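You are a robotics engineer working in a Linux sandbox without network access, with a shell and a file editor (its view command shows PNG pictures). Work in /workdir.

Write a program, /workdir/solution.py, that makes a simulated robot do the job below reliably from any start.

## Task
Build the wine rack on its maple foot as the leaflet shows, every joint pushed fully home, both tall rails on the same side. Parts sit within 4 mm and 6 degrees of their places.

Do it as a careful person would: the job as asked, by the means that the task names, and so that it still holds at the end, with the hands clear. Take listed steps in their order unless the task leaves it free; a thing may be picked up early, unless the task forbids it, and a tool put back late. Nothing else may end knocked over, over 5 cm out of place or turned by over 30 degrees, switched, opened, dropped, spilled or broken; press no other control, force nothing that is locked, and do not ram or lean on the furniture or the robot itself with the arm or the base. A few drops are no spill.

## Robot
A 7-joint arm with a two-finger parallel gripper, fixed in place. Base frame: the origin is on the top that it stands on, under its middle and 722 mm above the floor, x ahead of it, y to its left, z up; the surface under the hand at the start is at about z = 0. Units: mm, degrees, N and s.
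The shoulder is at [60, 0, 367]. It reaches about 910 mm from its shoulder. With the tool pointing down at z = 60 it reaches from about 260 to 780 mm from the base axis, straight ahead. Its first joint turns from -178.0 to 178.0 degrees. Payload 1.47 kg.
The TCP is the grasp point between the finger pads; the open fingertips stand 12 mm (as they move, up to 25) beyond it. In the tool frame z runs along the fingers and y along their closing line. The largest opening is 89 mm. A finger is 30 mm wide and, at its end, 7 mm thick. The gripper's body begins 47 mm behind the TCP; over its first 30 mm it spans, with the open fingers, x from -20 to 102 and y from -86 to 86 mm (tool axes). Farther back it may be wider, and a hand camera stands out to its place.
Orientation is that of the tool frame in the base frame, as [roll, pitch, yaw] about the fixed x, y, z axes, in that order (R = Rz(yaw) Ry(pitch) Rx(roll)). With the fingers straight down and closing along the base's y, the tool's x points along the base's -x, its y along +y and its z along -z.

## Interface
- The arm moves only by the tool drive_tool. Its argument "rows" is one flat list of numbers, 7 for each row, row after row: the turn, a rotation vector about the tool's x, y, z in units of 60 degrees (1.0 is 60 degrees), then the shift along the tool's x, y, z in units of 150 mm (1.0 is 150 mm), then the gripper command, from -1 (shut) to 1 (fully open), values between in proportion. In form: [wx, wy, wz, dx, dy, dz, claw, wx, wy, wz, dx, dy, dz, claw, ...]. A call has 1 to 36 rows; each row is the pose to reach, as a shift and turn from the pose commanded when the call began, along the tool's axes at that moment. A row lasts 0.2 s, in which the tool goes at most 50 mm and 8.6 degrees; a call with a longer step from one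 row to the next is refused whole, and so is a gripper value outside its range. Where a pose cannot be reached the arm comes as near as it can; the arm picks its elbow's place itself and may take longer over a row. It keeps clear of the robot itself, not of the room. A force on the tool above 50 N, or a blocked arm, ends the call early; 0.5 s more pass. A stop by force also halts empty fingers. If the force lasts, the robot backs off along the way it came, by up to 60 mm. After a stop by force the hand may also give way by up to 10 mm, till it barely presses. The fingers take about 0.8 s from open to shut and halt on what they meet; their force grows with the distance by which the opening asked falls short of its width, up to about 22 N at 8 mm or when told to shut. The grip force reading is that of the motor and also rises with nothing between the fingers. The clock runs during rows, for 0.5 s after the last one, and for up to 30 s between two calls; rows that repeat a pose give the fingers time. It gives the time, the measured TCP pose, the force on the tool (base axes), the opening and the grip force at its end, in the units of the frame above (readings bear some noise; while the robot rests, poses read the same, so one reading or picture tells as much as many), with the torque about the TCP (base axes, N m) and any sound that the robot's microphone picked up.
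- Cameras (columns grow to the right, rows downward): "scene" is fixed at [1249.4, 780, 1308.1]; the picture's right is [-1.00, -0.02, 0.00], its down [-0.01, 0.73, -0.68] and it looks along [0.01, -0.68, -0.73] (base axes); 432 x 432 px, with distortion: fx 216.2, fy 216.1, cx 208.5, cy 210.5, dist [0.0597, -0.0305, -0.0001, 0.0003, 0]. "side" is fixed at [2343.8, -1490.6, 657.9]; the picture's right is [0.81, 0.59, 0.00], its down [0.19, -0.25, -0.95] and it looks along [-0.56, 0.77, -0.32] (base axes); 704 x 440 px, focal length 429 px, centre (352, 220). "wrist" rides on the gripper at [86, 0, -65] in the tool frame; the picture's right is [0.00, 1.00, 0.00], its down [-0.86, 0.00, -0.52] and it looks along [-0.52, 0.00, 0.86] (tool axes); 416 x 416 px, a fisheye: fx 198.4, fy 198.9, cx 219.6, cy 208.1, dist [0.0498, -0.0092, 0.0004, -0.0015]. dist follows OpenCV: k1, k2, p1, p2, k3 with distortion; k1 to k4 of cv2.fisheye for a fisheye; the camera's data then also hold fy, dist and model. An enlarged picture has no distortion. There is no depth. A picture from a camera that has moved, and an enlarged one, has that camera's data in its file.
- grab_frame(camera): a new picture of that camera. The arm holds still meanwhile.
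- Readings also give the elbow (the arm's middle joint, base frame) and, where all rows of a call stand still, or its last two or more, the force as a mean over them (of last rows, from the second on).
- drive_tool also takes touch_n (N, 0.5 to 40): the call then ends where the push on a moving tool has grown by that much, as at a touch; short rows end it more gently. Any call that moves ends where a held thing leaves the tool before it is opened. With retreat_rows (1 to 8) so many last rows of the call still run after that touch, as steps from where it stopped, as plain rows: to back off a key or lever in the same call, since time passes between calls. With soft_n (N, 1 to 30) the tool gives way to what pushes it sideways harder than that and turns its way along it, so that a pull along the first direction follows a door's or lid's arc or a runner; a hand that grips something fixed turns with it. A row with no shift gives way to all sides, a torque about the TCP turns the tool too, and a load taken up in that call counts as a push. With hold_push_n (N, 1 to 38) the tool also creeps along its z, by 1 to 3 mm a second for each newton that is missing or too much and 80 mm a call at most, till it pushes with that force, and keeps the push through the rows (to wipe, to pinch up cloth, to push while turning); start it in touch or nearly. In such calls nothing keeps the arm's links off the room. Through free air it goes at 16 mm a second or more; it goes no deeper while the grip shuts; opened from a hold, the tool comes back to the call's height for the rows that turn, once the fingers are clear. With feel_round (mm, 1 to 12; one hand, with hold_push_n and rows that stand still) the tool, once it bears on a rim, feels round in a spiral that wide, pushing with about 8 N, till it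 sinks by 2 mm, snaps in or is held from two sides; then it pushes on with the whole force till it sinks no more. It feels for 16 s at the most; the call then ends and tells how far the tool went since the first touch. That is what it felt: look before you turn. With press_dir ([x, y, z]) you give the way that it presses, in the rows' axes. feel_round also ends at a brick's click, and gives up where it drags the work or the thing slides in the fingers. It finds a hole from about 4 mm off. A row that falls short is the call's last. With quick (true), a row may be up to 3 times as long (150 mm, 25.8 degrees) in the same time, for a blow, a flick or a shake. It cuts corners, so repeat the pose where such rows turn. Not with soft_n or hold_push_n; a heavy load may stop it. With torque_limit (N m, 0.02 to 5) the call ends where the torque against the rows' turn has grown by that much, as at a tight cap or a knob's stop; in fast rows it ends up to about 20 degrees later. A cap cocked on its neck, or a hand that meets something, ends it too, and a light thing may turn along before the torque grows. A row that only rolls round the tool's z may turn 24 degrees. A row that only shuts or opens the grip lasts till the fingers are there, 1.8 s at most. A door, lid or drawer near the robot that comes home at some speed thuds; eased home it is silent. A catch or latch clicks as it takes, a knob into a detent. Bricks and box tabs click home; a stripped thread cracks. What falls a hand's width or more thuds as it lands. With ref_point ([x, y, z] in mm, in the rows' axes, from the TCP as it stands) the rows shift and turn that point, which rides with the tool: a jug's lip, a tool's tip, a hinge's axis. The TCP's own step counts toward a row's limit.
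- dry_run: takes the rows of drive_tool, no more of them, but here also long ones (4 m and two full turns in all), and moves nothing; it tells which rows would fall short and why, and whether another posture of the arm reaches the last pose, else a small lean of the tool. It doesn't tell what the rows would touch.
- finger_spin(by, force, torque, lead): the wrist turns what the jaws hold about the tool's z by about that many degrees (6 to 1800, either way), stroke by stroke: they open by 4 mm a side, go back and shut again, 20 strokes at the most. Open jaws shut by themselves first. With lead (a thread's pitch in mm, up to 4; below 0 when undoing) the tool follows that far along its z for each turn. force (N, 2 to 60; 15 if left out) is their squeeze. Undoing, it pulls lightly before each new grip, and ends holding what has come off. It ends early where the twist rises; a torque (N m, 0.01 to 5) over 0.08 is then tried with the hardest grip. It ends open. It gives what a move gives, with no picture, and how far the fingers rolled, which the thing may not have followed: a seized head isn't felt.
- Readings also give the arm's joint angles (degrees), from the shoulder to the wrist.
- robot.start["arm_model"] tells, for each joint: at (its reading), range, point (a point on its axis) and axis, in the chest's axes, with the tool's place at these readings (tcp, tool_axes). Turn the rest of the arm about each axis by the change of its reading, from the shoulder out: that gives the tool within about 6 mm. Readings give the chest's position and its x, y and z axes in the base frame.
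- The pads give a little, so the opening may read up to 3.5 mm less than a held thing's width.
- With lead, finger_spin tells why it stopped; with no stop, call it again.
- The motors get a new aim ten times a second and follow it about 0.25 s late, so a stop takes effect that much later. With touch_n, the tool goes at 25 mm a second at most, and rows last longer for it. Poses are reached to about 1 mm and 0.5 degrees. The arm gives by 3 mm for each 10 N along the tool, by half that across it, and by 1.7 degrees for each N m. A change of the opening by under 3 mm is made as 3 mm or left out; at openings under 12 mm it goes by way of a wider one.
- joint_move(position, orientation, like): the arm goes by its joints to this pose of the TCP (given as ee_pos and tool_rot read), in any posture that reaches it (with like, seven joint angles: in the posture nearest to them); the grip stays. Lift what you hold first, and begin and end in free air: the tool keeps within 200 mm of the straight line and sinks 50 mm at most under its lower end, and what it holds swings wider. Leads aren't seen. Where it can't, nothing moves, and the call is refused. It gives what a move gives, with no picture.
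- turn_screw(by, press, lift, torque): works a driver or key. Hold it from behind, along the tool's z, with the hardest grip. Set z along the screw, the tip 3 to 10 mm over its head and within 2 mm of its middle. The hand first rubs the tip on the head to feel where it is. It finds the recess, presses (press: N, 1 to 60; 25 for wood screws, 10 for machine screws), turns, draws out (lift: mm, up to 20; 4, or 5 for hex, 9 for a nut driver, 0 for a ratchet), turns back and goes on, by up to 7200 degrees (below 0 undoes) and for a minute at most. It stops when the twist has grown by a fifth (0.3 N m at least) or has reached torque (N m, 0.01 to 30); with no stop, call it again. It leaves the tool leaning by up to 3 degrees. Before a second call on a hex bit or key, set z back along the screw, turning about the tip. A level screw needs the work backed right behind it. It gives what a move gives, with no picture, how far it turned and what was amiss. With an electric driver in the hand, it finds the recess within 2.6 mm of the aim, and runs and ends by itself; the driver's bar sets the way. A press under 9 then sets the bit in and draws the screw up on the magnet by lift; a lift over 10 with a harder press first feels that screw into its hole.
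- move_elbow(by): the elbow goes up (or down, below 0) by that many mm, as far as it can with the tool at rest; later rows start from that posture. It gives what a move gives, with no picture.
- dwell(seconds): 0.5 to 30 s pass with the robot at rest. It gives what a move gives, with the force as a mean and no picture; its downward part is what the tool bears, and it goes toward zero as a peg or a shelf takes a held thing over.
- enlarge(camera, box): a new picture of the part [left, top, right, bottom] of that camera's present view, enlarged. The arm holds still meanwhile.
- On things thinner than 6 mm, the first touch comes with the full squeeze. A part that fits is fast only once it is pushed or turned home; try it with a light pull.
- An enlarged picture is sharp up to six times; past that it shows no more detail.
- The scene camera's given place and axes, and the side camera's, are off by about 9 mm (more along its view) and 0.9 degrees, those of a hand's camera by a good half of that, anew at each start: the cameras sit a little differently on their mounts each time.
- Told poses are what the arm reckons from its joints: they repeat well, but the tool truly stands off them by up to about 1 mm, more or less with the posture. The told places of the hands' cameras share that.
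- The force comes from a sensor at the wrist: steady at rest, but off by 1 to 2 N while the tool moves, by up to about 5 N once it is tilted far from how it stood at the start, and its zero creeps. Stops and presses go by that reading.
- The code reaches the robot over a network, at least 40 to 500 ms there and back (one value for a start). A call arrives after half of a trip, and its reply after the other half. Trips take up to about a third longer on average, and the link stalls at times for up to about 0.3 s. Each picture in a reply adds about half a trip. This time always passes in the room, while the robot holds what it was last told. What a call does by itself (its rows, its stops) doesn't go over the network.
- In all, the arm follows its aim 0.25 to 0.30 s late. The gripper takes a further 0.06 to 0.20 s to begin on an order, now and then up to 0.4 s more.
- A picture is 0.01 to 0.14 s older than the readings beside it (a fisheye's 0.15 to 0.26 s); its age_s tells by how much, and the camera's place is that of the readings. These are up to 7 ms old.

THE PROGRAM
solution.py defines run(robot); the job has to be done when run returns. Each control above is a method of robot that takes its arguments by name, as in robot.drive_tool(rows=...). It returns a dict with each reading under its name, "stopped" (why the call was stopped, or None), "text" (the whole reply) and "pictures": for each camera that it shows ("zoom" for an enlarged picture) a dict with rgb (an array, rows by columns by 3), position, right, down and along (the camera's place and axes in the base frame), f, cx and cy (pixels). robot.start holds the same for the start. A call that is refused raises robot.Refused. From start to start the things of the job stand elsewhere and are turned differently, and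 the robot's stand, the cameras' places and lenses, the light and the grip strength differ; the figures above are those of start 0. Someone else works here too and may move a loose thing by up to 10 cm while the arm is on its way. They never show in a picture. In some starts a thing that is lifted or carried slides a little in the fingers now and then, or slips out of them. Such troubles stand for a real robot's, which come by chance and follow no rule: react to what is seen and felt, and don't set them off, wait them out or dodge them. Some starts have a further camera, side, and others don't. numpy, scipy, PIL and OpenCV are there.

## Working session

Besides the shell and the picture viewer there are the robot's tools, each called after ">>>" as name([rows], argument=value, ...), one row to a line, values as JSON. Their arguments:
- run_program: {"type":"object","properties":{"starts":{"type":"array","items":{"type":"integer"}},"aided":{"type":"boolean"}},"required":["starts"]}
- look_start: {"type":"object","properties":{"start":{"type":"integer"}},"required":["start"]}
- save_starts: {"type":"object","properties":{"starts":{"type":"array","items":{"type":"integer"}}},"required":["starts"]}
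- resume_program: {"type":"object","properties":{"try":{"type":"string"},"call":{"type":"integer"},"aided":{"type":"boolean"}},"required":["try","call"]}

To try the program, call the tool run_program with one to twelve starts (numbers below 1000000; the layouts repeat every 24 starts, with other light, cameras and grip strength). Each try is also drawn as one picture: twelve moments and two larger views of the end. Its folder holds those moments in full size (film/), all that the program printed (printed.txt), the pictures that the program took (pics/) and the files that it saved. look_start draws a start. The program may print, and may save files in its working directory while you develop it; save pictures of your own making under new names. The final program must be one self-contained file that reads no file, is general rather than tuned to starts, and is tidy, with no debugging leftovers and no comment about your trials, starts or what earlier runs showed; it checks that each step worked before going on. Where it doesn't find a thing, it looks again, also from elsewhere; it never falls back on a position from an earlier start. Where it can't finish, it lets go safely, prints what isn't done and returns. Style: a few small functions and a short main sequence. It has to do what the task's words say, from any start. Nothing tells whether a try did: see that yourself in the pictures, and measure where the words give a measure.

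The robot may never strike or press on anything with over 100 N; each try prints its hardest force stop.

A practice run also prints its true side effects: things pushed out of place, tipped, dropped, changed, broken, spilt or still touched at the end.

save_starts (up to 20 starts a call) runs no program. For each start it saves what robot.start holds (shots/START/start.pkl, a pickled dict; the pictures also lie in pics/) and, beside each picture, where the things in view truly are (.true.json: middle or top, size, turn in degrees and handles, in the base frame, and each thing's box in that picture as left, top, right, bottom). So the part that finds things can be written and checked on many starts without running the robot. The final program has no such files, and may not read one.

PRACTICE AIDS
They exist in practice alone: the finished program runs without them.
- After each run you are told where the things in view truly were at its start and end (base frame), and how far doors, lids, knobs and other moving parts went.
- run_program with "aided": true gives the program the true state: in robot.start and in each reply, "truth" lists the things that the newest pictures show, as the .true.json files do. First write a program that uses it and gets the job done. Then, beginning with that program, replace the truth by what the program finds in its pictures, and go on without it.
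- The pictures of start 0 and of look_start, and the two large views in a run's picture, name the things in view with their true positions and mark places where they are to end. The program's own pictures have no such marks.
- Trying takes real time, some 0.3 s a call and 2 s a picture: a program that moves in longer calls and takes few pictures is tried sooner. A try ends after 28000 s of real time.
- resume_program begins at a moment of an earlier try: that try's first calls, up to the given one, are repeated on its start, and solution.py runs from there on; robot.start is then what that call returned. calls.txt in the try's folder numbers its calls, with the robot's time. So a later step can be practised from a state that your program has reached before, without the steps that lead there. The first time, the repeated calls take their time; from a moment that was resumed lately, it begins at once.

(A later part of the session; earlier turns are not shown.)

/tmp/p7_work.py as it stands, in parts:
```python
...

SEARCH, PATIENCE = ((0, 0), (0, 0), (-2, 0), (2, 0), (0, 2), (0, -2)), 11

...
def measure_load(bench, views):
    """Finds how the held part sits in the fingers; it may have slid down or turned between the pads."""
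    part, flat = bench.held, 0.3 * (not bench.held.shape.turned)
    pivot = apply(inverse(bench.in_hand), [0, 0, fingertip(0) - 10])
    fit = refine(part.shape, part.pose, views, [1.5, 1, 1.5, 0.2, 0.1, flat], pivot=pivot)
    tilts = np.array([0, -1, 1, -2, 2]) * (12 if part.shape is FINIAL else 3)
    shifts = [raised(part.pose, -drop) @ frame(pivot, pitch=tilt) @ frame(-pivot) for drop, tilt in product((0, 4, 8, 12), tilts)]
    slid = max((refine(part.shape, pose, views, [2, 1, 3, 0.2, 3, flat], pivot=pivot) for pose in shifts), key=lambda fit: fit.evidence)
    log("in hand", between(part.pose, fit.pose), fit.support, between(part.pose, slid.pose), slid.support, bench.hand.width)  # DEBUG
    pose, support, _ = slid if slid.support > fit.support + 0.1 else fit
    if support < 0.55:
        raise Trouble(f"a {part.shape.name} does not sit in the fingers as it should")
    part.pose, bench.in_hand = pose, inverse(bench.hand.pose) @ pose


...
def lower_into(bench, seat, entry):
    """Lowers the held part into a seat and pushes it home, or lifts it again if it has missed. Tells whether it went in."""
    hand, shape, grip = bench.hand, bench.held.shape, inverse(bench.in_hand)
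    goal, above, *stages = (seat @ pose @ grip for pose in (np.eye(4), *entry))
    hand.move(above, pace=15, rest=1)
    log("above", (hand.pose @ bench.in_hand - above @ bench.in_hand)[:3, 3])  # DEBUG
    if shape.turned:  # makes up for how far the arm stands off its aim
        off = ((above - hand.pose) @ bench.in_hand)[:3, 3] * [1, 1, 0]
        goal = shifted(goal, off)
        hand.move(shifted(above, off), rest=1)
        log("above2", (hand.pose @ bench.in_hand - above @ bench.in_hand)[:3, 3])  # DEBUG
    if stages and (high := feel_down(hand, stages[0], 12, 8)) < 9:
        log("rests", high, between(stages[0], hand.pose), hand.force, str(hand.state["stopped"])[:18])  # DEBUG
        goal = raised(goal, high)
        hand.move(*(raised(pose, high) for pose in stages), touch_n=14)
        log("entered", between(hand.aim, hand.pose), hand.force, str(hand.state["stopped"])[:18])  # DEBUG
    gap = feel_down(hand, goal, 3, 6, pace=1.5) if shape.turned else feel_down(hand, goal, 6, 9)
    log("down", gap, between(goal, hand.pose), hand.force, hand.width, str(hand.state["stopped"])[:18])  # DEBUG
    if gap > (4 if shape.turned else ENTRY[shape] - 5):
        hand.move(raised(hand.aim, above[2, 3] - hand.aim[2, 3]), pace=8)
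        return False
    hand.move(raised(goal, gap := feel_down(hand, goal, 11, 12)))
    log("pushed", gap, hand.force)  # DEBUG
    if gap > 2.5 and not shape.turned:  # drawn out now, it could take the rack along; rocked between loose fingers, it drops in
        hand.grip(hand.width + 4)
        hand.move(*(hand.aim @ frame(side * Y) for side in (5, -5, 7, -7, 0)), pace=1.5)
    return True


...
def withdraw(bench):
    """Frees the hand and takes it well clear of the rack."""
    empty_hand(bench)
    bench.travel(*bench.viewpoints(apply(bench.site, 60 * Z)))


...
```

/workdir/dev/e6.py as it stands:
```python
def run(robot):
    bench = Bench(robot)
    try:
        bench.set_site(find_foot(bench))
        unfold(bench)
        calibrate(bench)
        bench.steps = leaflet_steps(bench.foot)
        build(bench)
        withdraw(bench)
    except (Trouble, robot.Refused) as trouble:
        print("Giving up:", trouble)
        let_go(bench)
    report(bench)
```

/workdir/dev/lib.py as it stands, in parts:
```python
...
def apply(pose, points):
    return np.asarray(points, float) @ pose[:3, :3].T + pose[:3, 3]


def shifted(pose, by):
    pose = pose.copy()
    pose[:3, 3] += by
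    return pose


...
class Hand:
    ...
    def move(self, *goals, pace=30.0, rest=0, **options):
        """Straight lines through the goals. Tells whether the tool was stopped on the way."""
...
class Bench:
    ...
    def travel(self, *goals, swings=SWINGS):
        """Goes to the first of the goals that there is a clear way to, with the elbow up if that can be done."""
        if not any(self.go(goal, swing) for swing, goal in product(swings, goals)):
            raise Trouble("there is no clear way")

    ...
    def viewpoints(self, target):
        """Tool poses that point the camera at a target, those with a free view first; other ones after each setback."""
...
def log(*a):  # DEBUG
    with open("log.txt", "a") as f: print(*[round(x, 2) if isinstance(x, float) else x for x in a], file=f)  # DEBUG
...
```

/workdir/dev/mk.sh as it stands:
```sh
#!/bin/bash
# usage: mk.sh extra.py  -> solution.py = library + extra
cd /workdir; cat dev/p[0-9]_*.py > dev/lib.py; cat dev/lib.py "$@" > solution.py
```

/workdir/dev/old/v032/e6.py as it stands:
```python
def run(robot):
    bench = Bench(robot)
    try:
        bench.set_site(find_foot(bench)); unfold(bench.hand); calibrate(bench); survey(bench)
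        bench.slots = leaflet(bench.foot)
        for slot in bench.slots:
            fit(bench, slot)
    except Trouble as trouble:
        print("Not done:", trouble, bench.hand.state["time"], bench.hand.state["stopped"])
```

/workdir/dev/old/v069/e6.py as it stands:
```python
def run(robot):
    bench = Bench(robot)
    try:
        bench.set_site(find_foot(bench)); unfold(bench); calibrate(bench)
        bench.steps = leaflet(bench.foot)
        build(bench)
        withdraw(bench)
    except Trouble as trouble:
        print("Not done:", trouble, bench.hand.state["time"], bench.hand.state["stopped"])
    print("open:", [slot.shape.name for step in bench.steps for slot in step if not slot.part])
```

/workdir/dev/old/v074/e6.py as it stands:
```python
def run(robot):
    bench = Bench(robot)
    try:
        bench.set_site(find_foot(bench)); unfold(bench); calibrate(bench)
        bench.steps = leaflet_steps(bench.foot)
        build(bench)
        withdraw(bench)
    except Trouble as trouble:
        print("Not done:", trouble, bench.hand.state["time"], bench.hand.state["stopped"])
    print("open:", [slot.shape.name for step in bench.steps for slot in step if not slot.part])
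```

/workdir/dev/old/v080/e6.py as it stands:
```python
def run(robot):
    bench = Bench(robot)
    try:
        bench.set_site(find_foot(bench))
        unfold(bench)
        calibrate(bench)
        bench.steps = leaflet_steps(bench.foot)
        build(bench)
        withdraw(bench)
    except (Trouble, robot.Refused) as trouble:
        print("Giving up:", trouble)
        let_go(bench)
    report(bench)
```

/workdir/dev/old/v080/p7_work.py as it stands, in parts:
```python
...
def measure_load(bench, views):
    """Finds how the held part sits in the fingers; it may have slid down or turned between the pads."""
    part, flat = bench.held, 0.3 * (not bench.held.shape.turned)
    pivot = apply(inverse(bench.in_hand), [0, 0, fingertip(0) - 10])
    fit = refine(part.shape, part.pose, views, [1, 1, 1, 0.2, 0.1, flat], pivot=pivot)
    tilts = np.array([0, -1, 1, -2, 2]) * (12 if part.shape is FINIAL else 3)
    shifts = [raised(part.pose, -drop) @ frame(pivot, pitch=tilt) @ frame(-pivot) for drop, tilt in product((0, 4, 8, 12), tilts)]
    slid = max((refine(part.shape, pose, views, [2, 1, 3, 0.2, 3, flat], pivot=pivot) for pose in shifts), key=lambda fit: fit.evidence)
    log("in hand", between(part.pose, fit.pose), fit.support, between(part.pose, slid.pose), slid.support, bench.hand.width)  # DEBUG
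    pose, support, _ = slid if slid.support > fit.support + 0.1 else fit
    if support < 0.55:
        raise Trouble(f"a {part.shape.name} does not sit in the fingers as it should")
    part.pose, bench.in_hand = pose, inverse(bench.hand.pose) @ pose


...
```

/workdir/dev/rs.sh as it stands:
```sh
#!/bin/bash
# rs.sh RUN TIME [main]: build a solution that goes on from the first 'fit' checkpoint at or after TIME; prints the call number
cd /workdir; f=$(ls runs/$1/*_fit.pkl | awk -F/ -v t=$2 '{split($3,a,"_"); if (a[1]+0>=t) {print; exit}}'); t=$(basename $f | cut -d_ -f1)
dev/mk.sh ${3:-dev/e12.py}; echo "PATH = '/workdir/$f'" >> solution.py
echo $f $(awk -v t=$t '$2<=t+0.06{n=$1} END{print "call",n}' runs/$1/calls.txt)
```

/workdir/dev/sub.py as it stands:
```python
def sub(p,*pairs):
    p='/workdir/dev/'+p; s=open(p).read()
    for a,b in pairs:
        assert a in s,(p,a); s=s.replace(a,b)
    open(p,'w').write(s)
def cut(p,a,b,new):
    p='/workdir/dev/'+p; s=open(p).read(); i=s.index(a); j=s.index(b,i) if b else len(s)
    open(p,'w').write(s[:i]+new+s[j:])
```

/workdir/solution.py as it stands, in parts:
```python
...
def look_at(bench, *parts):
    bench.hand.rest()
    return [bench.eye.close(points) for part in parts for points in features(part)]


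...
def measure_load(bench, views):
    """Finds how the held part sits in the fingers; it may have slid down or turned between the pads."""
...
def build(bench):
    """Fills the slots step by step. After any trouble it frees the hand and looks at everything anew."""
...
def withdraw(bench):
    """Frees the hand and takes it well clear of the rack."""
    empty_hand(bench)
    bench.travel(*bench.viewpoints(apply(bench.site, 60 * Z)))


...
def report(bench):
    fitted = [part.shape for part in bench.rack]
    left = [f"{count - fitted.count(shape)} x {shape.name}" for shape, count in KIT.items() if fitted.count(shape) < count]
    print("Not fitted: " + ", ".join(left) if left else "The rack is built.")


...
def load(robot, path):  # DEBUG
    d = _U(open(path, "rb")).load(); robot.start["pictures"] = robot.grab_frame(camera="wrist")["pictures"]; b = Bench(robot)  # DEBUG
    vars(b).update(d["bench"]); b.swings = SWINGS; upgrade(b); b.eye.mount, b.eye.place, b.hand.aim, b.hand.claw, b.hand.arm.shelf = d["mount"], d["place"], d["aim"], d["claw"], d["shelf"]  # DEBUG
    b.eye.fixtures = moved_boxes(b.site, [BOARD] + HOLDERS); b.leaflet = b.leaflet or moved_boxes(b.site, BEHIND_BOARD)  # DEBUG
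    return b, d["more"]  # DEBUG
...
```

```bash
cd /workdir/dev; cat > t52.py <<'EOF'
import glob,numpy as np,re
np.set_printoptions(precision=2,suppress=True,linewidth=200)
R={}
for run in sorted(glob.glob('/workdir/runs/080_start*')+glob.glob('/workdir/runs/075_start*')):
    for l in open(run+'/log.txt'):
        w=l.replace('[',' ').replace(']',' ').split()
        if w[0]=='=====':
            k=w[1]; nums=[x for x in w[2:]]; i=next(i for i,x in enumerate(nums) if x in('True','False')); rv=[float(x) for x in nums[i+4:i+7]]
            from scipy.spatial.transform import Rotation as Ro
            m=Ro.from_rotvec(rv,degrees=True).as_matrix(); pitch=np.degrees(np.arctan2(-m[2,0],m[2,2]))
        if w[0]=='down' and k in('finial','post'): R.setdefault(k,[]).append([pitch]+[float(x) for x in w[1:11]])
for k,r in R.items():
    r=np.array(r); ok=r[:,1]<4
    print(k,len(r),'misses',(~ok).sum())
    for p in sorted(set(np.round(r[:,0]/5)*5)):
        s=np.abs(r[:,0]-p)<2.5
        if (s&ok).any(): print('  pitch',p,'n',s.sum(),'miss',(s&~ok).sum(),'mean',r[s&ok,2:8].mean(0),'std',r[s&ok,2:4].std(0))
EOF
python -W ignore t52.py
```

```text
post 80 misses 0
  pitch -45.0 n 10 miss 0 mean [-0.32 -0.12 -0.62 -0.02  0.08  0.02] std [0.27 0.31]
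  pitch -30.0 n 24 miss 0 mean [ 0.04 -0.04 -1.14 -0.09  0.16  0.05] std [0.27 0.33]
  pitch -15.0 n 6 miss 0 mean [ 0.89  0.18 -1.11 -0.03  0.21  0.04] std [0.4  0.09]
  pitch -0.0 n 40 miss 0 mean [ 1.37 -0.05 -0.61 -0.03  0.26  0.  ] std [0.48 0.25]
finial 81 misses 8
  pitch -30.0 n 3 miss 1 mean [ 0.18  0.26 -0.57 -0.03 -0.2   0.04] std [0.42 0.18]
  pitch -20.0 n 16 miss 2 mean [ 0.35  0.54 -0.21 -0.03  0.04  0.01] std [0.26 0.39]
  pitch -10.0 n 17 miss 2 mean [ 0.52  0.41  0.11  0.02  0.09 -0.02] std [0.45 0.42]
  pitch 0.0 n 32 miss 2 mean [ 0.55  0.5   0.15 -0.03  0.13 -0.  ] std [0.35 0.58]
  pitch 15.0 n 2 miss 0 mean [-0.03  0.35  0.83 -0.04  0.05 -0.01] std [0.79 0.27]
  pitch 25.0 n 2 miss 0 mean [-0.75  0.33  1.25 -0.08  0.   -0.04] std [0.86 0.77]
  pitch 35.0 n 2 miss 0 mean [-0.05 -0.11  0.13 -0.03  0.15 -0.02] std [0.57 0.01]
  pitch 45.0 n 1 miss 0 mean [ 0.68  0.67 -0.57 -0.25  0.   -0.15] std [0. 0.]
  pitch 60.0 n 2 miss 0 mean [-0.97  0.5   0.44 -0.02 -0.1   0.  ] std [0.11 0.27]
  pitch 70.0 n 3 miss 1 mean [-1.14 -0.73  1.48 -0.1   0.15  0.17] std [0.42 0.21]
  pitch 90.0 n 1 miss 0 mean [-1.58 -0.89  0.57 -0.2   0.56  0.21] std [0. 0.]
```

```bash
cd /workdir/dev; python - <<'EOF'
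from sub import sub
sub('p7_work.py',('[1.5, 1, 1.5, 0.2, 0.1, flat]','[1, 1, 1, 0.2, 0.1, flat]'),
('''    hand.move(above, pace=15, rest=1)
    log("above", (hand.pose @ bench.in_hand - above @ bench.in_hand)[:3, 3])  # DEBUG
    if shape.turned:  # makes up for how far the arm stands off its aim
        off = ((above - hand.pose) @ bench.in_hand)[:3, 3] * [1, 1, 0]
        goal = shifted(goal, off)
        hand.move(shifted(above, off), rest=1)
        log("above2", (hand.pose @ bench.in_hand - above @ bench.in_hand)[:3, 3])  # DEBUG
''','''    hand.move(above, pace=15, rest=1)
'''),
('SEARCH, PATIENCE = ((0, 0), (0, 0), (-2, 0), (2, 0), (0, 2), (0, -2)), 11','SEARCH = ((0, 0), (-2, 0), (2, 0), (-1, 2), (-1, -2), (1, 2), (1, -2), (-4, 0), (4, 0))  # where a seat is tried, in turn\nPATIENCE = 11  # setbacks in a row'))
EOF
./rs.sh 080_start3018 786; grep -n "=====\|TROUBLE" ../runs/080_start3015/log.txt | tail -12 | cut -c1-200
```

```text
runs/080_start3018/0786.4_fit.pkl call 429
174:TROUBLE 683.0 [ -93. -130.  228.] a finial has turned in the fingers
175:TROUBLE 684.9 [ -93. -130.  228.] there is no place to put down a finial
176:TROUBLE 687.8 [ -93. -130.  228.] there is no place to put down a finial
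177:TROUBLE 690.7 [ -93. -130.  228.] there is no place to put down a finial
178:TROUBLE 693.8 [ -93. -130.  228.] there is no place to put down a finial
179:TROUBLE 697.2 [ -93. -130.  228.] there is no place to put down a finial
180:TROUBLE 700.8 [ -93. -130.  228.] there is no place to put down a finial
181:TROUBLE 703.7 [ -93. -130.  228.] there is no place to put down a finial
182:TROUBLE 707.0 [ -93. -130.  228.] there is no place to put down a finial
183:TROUBLE 710.0 [ -93. -130.  228.] there is no place to put down a finial
184:TROUBLE 712.7 [ -93. -130.  228.] there is no place to put down a finial
185:TROUBLE 715.6 [ -93. -130.  228.] there is no place to put down a finial
```

>>> resume_program(try="080_start3018", call=429)

```text
start 3018: the program ran to its end; ended at 1018 s after 128 calls; force stops 0; side effects: none; picture: runs/083_start3018/film.png
truly, at the start (base frame, mm): tall notched rail middle [375.0, -585.0, 45.0], turned 180.0 degrees; low scalloped rail middle [375.0, -641.0, 35.0], turned 180.0 degrees; notched maple runner middle [375.0, -200.0, 25.0], turned 90.0 degrees; tall notched rail middle [375.0, -697.0, 45.0], turned 180.0 degrees; low scalloped rail middle [375.0, -753.0, 35.0], turned 180.0 degrees; notched maple runner middle [375.0, -143.0, 25.0], turned 90.0 degrees; turned walnut post middle [480.0, -22.0, 89.0], turned 90.0 degrees; red finial middle [520.0, -179.0, 27.0], turned 78.0 degrees; turned walnut post middle [410.0, -22.0, 89.0], turned 90.0 degrees; red finial middle [534.0, -306.0, 27.0], turned -160.0 degrees; turned walnut post middle [340.0, -22.0, 89.0], turned 90.0 degrees; red finial middle [529.0, -52.0, 27.0], turned -168.0 degrees; turned walnut post middle [270.0, -22.0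, 89.0], turned 90.0 degrees; red finial middle [188.0, -101.0, 12.0], turned -118.0 degrees; wine rack parts board middle [375.0, -390.0, 15.0], turned 90.0 degrees; maple rack foot middle [345.0, -390.0, 25.0], turned 90.0 degrees
truly, at the end (base frame, mm): tall notched rail middle [403.0, -387.0, 45.0], turned 91.0 degrees; low scalloped rail middle [284.0, -388.0, 35.0], turned 91.0 degrees; notched maple runner middle [346.0, -518.0, 146.0], turned 91.0 degrees; tall notched rail middle [404.0, -387.0, 166.0], turned -89.0 degrees; low scalloped rail middle [284.0, -388.0, 156.0], turned -89.0 degrees; notched maple runner middle [343.0, -258.0, 146.0], turned 91.0 degrees; turned walnut post middle [438.0, -517.0, 97.0], turned 32.0 degrees; red finial middle [436.0, -256.0, 174.0], turned 80.0 degrees; turned walnut post middle [436.0, -256.0, 97.0], turned 59.0 degrees; red finial middle [439.0, -517.0, 174.0], turned -142.0 degrees; turned walnut post middle [253.0, -519.0, 97.0], turned 13.0 degrees; red finial middle [253.0, -519.0, 174.0], turned 180.0 degrees; turned walnut post middle [250.0, -259.0, 97.0], turned 44.0 degrees; red finial middle [250.0, -259.0, 174.0], turned -152.0 degrees; maple rack foot middle [344.0, -387.0, 25.0], turned 91.0 degrees; wine rack parts board middle [375.0, -390.0, 15.0], turned 90.0 degrees
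open: []
```

```bash
cd /workdir/dev; cut -c1-170 ../runs/083_start3018/log.txt | grep -v "^lifted\|^gentle\|^swarm\|^  fit\|^seen"; grep -n "=====" ../runs/080_start3015/log.txt | tail -2 | cut -c1-220;  sed -n 158,174p ../runs/080_start3015/log.txt | cut -c1-200
```

```text
rack [-0.6  -0.1   0.   -0.    0.   -0.32] 0.92
leaflet [-180.    -70.    -12.     -0.94  -26.99   -3.93] 329.0 192
===== finial [184. 337.  15.] True [ -0.   -0.  -27.5  -0.    0.   -0. ] 40 55 0 40 55 0 835.7
inspect finial [-0.76  0.45 -0.95  0.02  0.15 -0.  ] 0.95
gripped 23.2 28.1 [ 0.1 -0.1  0. ]
in hand [-0.89 -0.24  0.5   0.    0.   -0.  ] 0.95 [-1.27 -0.25  0.49  0.    1.43 -0.  ] 0.97 23.2
support runner [-0.61  0.27 -0.11 -0.   -0.01  0.3 ] 0.88
down -0.81 [ 0.1   0.28  0.81  0.1  -0.    0.  ] [-0.4  0.6  3. ] 23.2 None
pushed -1.51 [ 0.  -0.1  0.3]
verify [ 0.    0.35 -0.64  0.02  0.13  0.  ] 0.92 [0.92 0.63 0.52 0.48 0.3 ]
----- finial [-152.  286.   -2.] False [-19.54  -0.02 -15.67  -2.23  64.87  -1.45] 41 55 0 41 55 0 891.7
inspect finial [  -1.56   -1.35   23.2  -168.24   -0.07    0.73] 0.88
----- finial [-157.  289.   -0.] False [ -19.55    0.24  -14.5  -151.3     1.56  -97.1 ] 40 55 0 40 55 0 909.2
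inspect finial [ 0.94 -0.47  0.93 -0.61 -0.4   0.  ] 0.94
gripped 23.6 27.9 [-0.3  0.2  0. ]
set down [ 0.37  0.2   1.54 -0.07 -0.19 -0.13] [1.  0.1 0.5]
inspect finial [-0.51 -0.76 -0.93 -0.71 -0.21  0.  ] 0.96
===== finial [120. 266.  11.] False [-19.22   0.   -28.74   0.    60.     0.  ] 40 55 0 40 55 0 946.7
inspect finial [-0.31  0.45 -2.23  0.26 -0.08 -0.  ] 0.95
gripped 23.9 27.6 [-0.3 -0.1  0.1]
in hand [-0.87  0.1  -0.15 -0.01  0.   -0.  ] 0.97 [  1.5    0.05   2.21  -0.   -12.    -0.  ] 0.94 23.9
support runner [ 0.75 -1.18  0.07  0.   -0.    0.37] 0.95
down -1.19 [-0.88  0.22  0.86 -0.04 -0.1   0.13] [0.6 2.9 0.5] 23.9 stopped in row 15:
pushed -2.39 [ 0.8  1.8 -1. ]
verify [-0.04  0.28  0.16 -0.   -0.03  0.  ] 0.95 [0.95 0.95 0.3  0.14 0.17]
154:===== finial [ -9. 294.  14.] True [  0.    0.  -27.5   0.    0.  -30. ] 40 55 0 40 55 0 618.8
163:===== finial [-124.  335.   12.] True [  1.55  -1.55 -43.22 -11.78 -28.43 -43.95] 40 55 0 34 55 0 651.5
in hand [-0.77  1.44  0.55  0.    0.    0.  ] 0.97 [-0.92  1.44  0.49  0.    0.37  0.  ] 0.97 23.0
support runner [ 0.43 -0.11 -0.08 -0.    0.01 -0.09] 0.95
down 0.48 [ 0.65 -0.19 -0.48 -0.3   0.1  -0.  ] [-0.2  0.   1.6] 23.0 stopped in row 1: 
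pushed -0.02 [0.4 0.1 0.9]
verify [-0.56  0.34  0.43 -0.08 -0.06  0.  ] 0.95 [0.95 0.95 0.38 0.38 0.48]
===== finial [-124.  335.   12.] True [  1.55  -1.55 -43.22 -11.78 -28.43 -43.95] 40 55 0 34 55 0 651.5
inspect finial [-0.36 -0.41  0.96  0.06  0.03  0.  ] 0.94
gripped 23.7 28.1 [ 0.2 -0.4  0.6]
lifted 23.7 [-0.2 -0.3 -0.5] 25.67 26.0 667.2
gentle [ 5.  0. -5. -0.  1. -0. -1.] 94.65 94.93
gentle [ 6.  0. -6.  0.  1. -0. -1.] 118.34 119.21
in hand [ 0.05  0.43  1.    0.01 -0.   -0.  ] 0.92 [ 0.98  0.43  1.37  0.01 -0.26 -0.  ] 0.94 23.7
support runner [ 0.13  1.39  0.05  0.   -0.02 -0.06] 0.96
down 12.99 [ -5.12   0.46 -12.04  -0.19   0.5   -0.  ] [0.6 0.3 3.5] 23.0 stopped in row 1: 
in hand [-0.03 -0.31 -0.35 -0.01  0.   -0.  ] 0.55 [ 11.26   0.28   2.01   0.01 -24.96   0.  ] 0.74 23.0
support runner [-0.73  0.41 -0.11  0.01 -0.01  0.05] 0.92
TROUBLE 683.0 [ -93. -130.  228.] a finial has turned in the fingers
```

```bash
cd /workdir/dev; ls ../runs/080_start3015/*.pkl | tail -4; awk '$2>678 && $2<686' ../runs/080_start3015/calls.txt | cut -c1-100
cat > e19.py <<'EOF'
def run(robot):
    bench, more = load(robot, PATH); bench.setbacks, bench.parked = 0, []
    bench.held.pose = bench.hand.pose @ bench.in_hand
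    measure_load(bench, look_at(bench, bench.held))
    try:
        build(bench)
        withdraw(bench)
    except Trouble as trouble:
        print("Not done:", trouble, bench.hand.state["time"], bench.hand.state["stopped"])
    report(bench)
EOF
cd ..; dev/mk.sh dev/e19.py; echo "PATH = '/workdir/$(ls runs/080_start3015/*measure.pkl | tail -1)'" >> solution.py; tail -1 solution.py
```

```text
../runs/080_start3015/0651.5_verify.pkl
../runs/080_start3015/0659.5_inspect.pkl
../runs/080_start3015/0677.0_measure.pkl
../runs/080_start3015/0683.0_measure.pkl
488 678.6 s drive_tool
489 680.1 s drive_tool
490 680.9 s drive_tool
491 681.9 s drive_tool
492 683.0 s dwell
493 683.1 s enlarge
494 683.2 s enlarge
495 684.9 s dwell
PATH = '/workdir/runs/080_start3015/0683.0_measure.pkl'
```

>>> resume_program(try="080_start3015", call=494)

```text
start 3015: the program ran to its end; ended at 849 s after 114 calls; force stops 0; side effects: none; picture: runs/084_start3015/film.png
truly, at the start (base frame, mm): tall notched rail middle [679.0, -148.0, 45.0], turned -135.0 degrees; low scalloped rail middle [718.0, -188.0, 35.0], turned -135.0 degrees; notched maple runner middle [406.0, 124.0, 25.0], turned 135.0 degrees; tall notched rail middle [758.0, -228.0, 45.0], turned -135.0 degrees; low scalloped rail middle [798.0, -267.0, 35.0], turned -135.0 degrees; notched maple runner middle [366.0, 164.0, 25.0], turned 135.0 degrees; turned walnut post middle [355.0, 324.0, 89.0], turned 135.0 degrees; red finial middle [197.0, 117.0, 27.0], turned 66.0 degrees; turned walnut post middle [305.0, 274.0, 89.0], turned 135.0 degrees; red finial middle [591.0, 96.0, 27.0], turned -62.0 degrees; turned walnut post middle [256.0, 225.0, 89.0], turned 135.0 degrees; red finial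 middle [506.0, 224.0, 27.0], turned 150.0 degrees; turned walnut post middle [206.0, 175.0, 89.0], turned 135.0 degrees; red finial middle [306.0, 169.0, 27.0], turned -167.0 degrees; maple rack foot middle [520.0, -32.0, 25.0], turned 135.0 degrees; wine rack parts board middle [541.0, -11.0, 15.0], turned 135.0 degrees
truly, at the end (base frame, mm): tall notched rail middle [561.0, 11.0, 45.0], turned 135.0 degrees; low scalloped rail middle [476.0, -74.0, 35.0], turned 135.0 degrees; notched maple runner middle [610.0, -123.0, 146.0], turned 135.0 degrees; tall notched rail middle [560.0, 11.0, 166.0], turned -45.0 degrees; low scalloped rail middle [476.0, -74.0, 156.0], turned -45.0 degrees; notched maple runner middle [426.0, 61.0, 146.0], turned 135.0 degrees; turned walnut post middle [676.0, -58.0, 97.0], turned 90.0 degrees; red finial middle [360.0, -4.0, 174.0], turned -45.0 degrees; turned walnut post middle [492.0, 127.0, 97.0], turned 104.0 degrees; red finial middle [543.0, -189.0, 174.0], turned -79.0 degrees; turned walnut post middle [544.0, -189.0, 97.0], turned 78.0 degrees; red finial middle [676.0, -58.0, 174.0], turned 148.0 degrees; turned walnut post middle [360.0, -4.0, 97.0], turned 89.0 degrees; red finial middle [492.0, 127.0, 174.0], turned -168.0 degrees; maple rack foot middle [518.0, -31.0, 25.0], turned 135.0 degrees; wine rack parts board middle [541.0, -11.0, 15.0], turned 135.0 degrees
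The rack is built.
```

```bash
cd /workdir/dev; cut -c1-170 ../runs/084_start3015/log.txt | grep -v "^lifted\|^gentle\|^swarm\|^  fit"; cd ..; dev/mk.sh dev/e6.py; mkdir -p dev/old/v085; cp dev/p*.py dev/e6.py dev/old/v085/
```

```text
in hand [ 0.36 -0.04 -0.94  0.    0.    0.  ] 0.59 [-12.36  -0.17   0.31  -0.01  23.84   0.  ] 0.71 23.0
set down [ 0.03 -2.33  2.15  0.49 -0.24 -0.13] [0.2 0.4 0.9]
rack [-0.45  0.2   0.   -0.   -0.   -0.63] 0.92
leaflet [-230.  -60.  -12.    0.  -27.    0.] 389.0 192
seen finial [120.79 255.56  -2.16   0.53   0.19 -12.72] [425.37 233.95   9.84] 0.98
seen finial [ 88.41   3.85  -1.94  -0.09   0.   -45.07] [580.7   33.25  10.06] 0.94
===== finial [88.  4. 13.] True [  5.79  -5.79 -31.72 -11.78 -28.43 -43.95] 40 55 0 28 55 0 742.2
inspect finial [-2.69 -0.95  1.01  0.06  0.05  0.  ] 0.94
gripped 23.7 27.6 [ 0.   0.  -0.1]
in hand [-0.08  0.03  0.89 -0.    0.    0.  ] 0.92 [-0.1   0.04  0.99 -0.    0.97  0.  ] 0.94 23.7
support runner [-1.22  0.38 -0.07 -0.    0.   -0.03] 0.92
down 13.04 [ -6.07   0.56 -11.55   0.07  -0.    -0.04] [-0.5  0.7  1.2] 23.7 stopped in row 8: 
in hand [ 0.1  -0.15 -0.22 -0.    0.    0.  ] 0.85 [-0.09 -0.14 -0.19 -0.    1.14  0.  ] 0.89 23.7
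support runner [-0.51 -0.09 -0.18 -0.   -0.    0.04] 0.92
down 0.5 [-0.24 -0.05 -0.45  0.07  0.1  -0.04] [-0.5  0.6  1.4] 23.7 stopped in row 15:
pushed 0.3 [-0.5  0.4  0.6]
verify [-0.44  0.47  0.62 -0.01 -0.11  0.  ] 0.94 [0.94 0.47 0.63 0.35 0.28]
===== finial [121. 255.  13.] True [ -3.36  -5.82 -30.93 -23.51  40.73  56.77] 28 55 0 30 55 0 799.1
inspect finial [-0.27 -0.31  0.29  0.01 -0.05 -0.  ] 0.94
gripped 23.0 27.8 [ 0.   0.  -0.1]
in hand [-0.05 -0.22  0.04 -0.   -0.    0.  ] 0.97 [-0.06 -0.22  0.23 -0.    0.    0.  ] 0.97 23.0
support runner [ 1.98 -0.37 -0.04  0.    0.    0.04] 0.86
down -1.53 [-1.5  -0.24  0.66  0.1  -0.1  -0.  ] [-1.7  0.2  5. ] 23.0 None
pushed -2.13 [-1.1  0.6  0.3]
verify [-0.19 -0.31  0.27 -0.01 -0.03  0.  ] 0.94 [0.94 0.94 0.47 0.27 0.26]
```

View /workdir/runs/084_start3015/film.png

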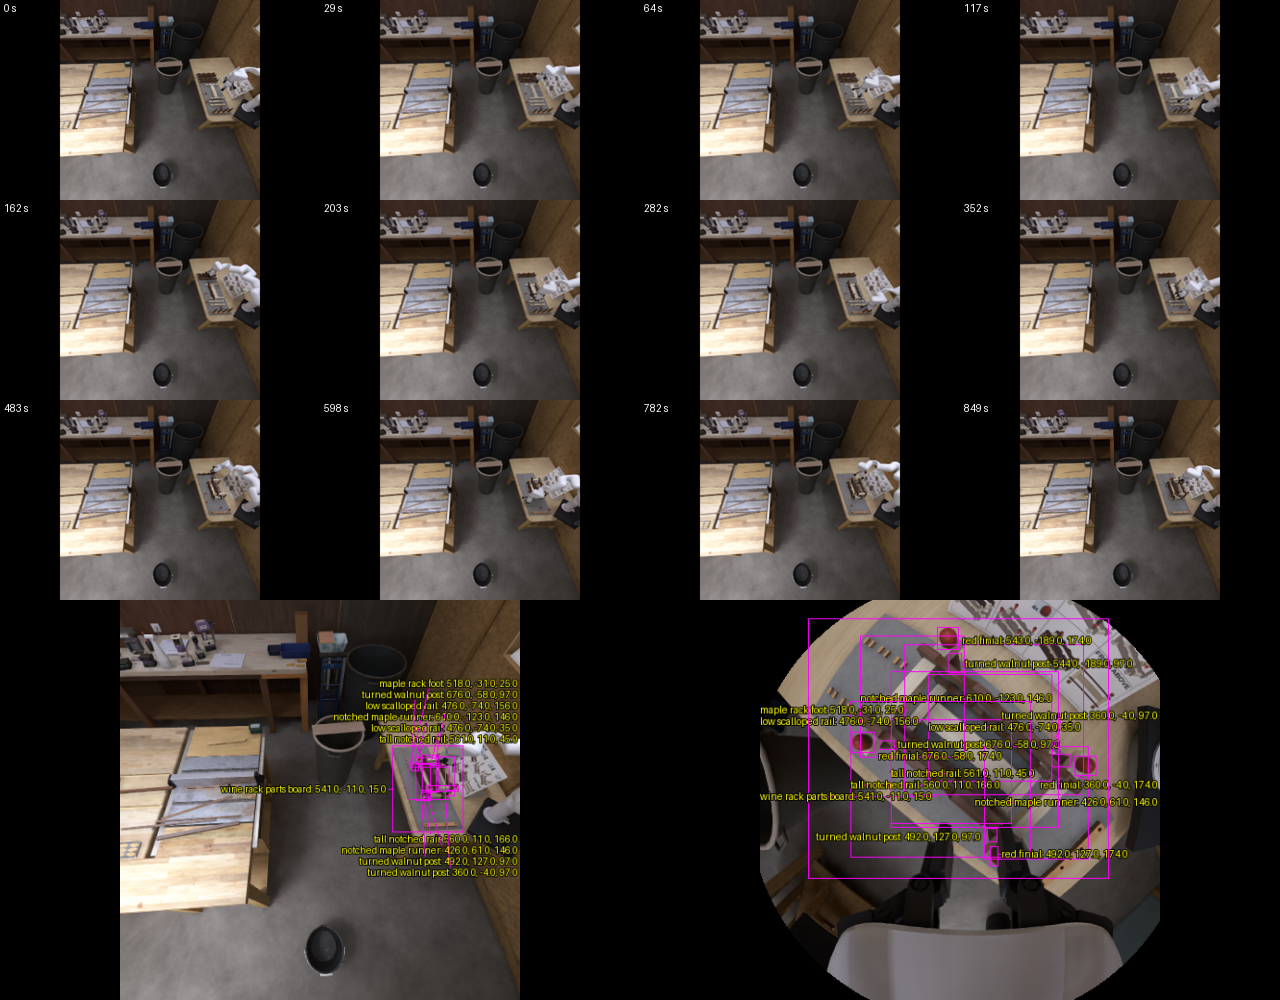

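```bash
cd /workdir/dev; python - <<'EOF'
from sub import sub
sub('p7_work.py',('    bench.travel(*bench.viewpoints(apply(bench.site, 60 * Z)))','    bench.travel(*(pose for height in (150, 60) for pose in bench.viewpoints(apply(bench.site, height * Z))))'))
EOF
cd ..; dev/mk.sh dev/e6.py
```

```text
(no output)
```

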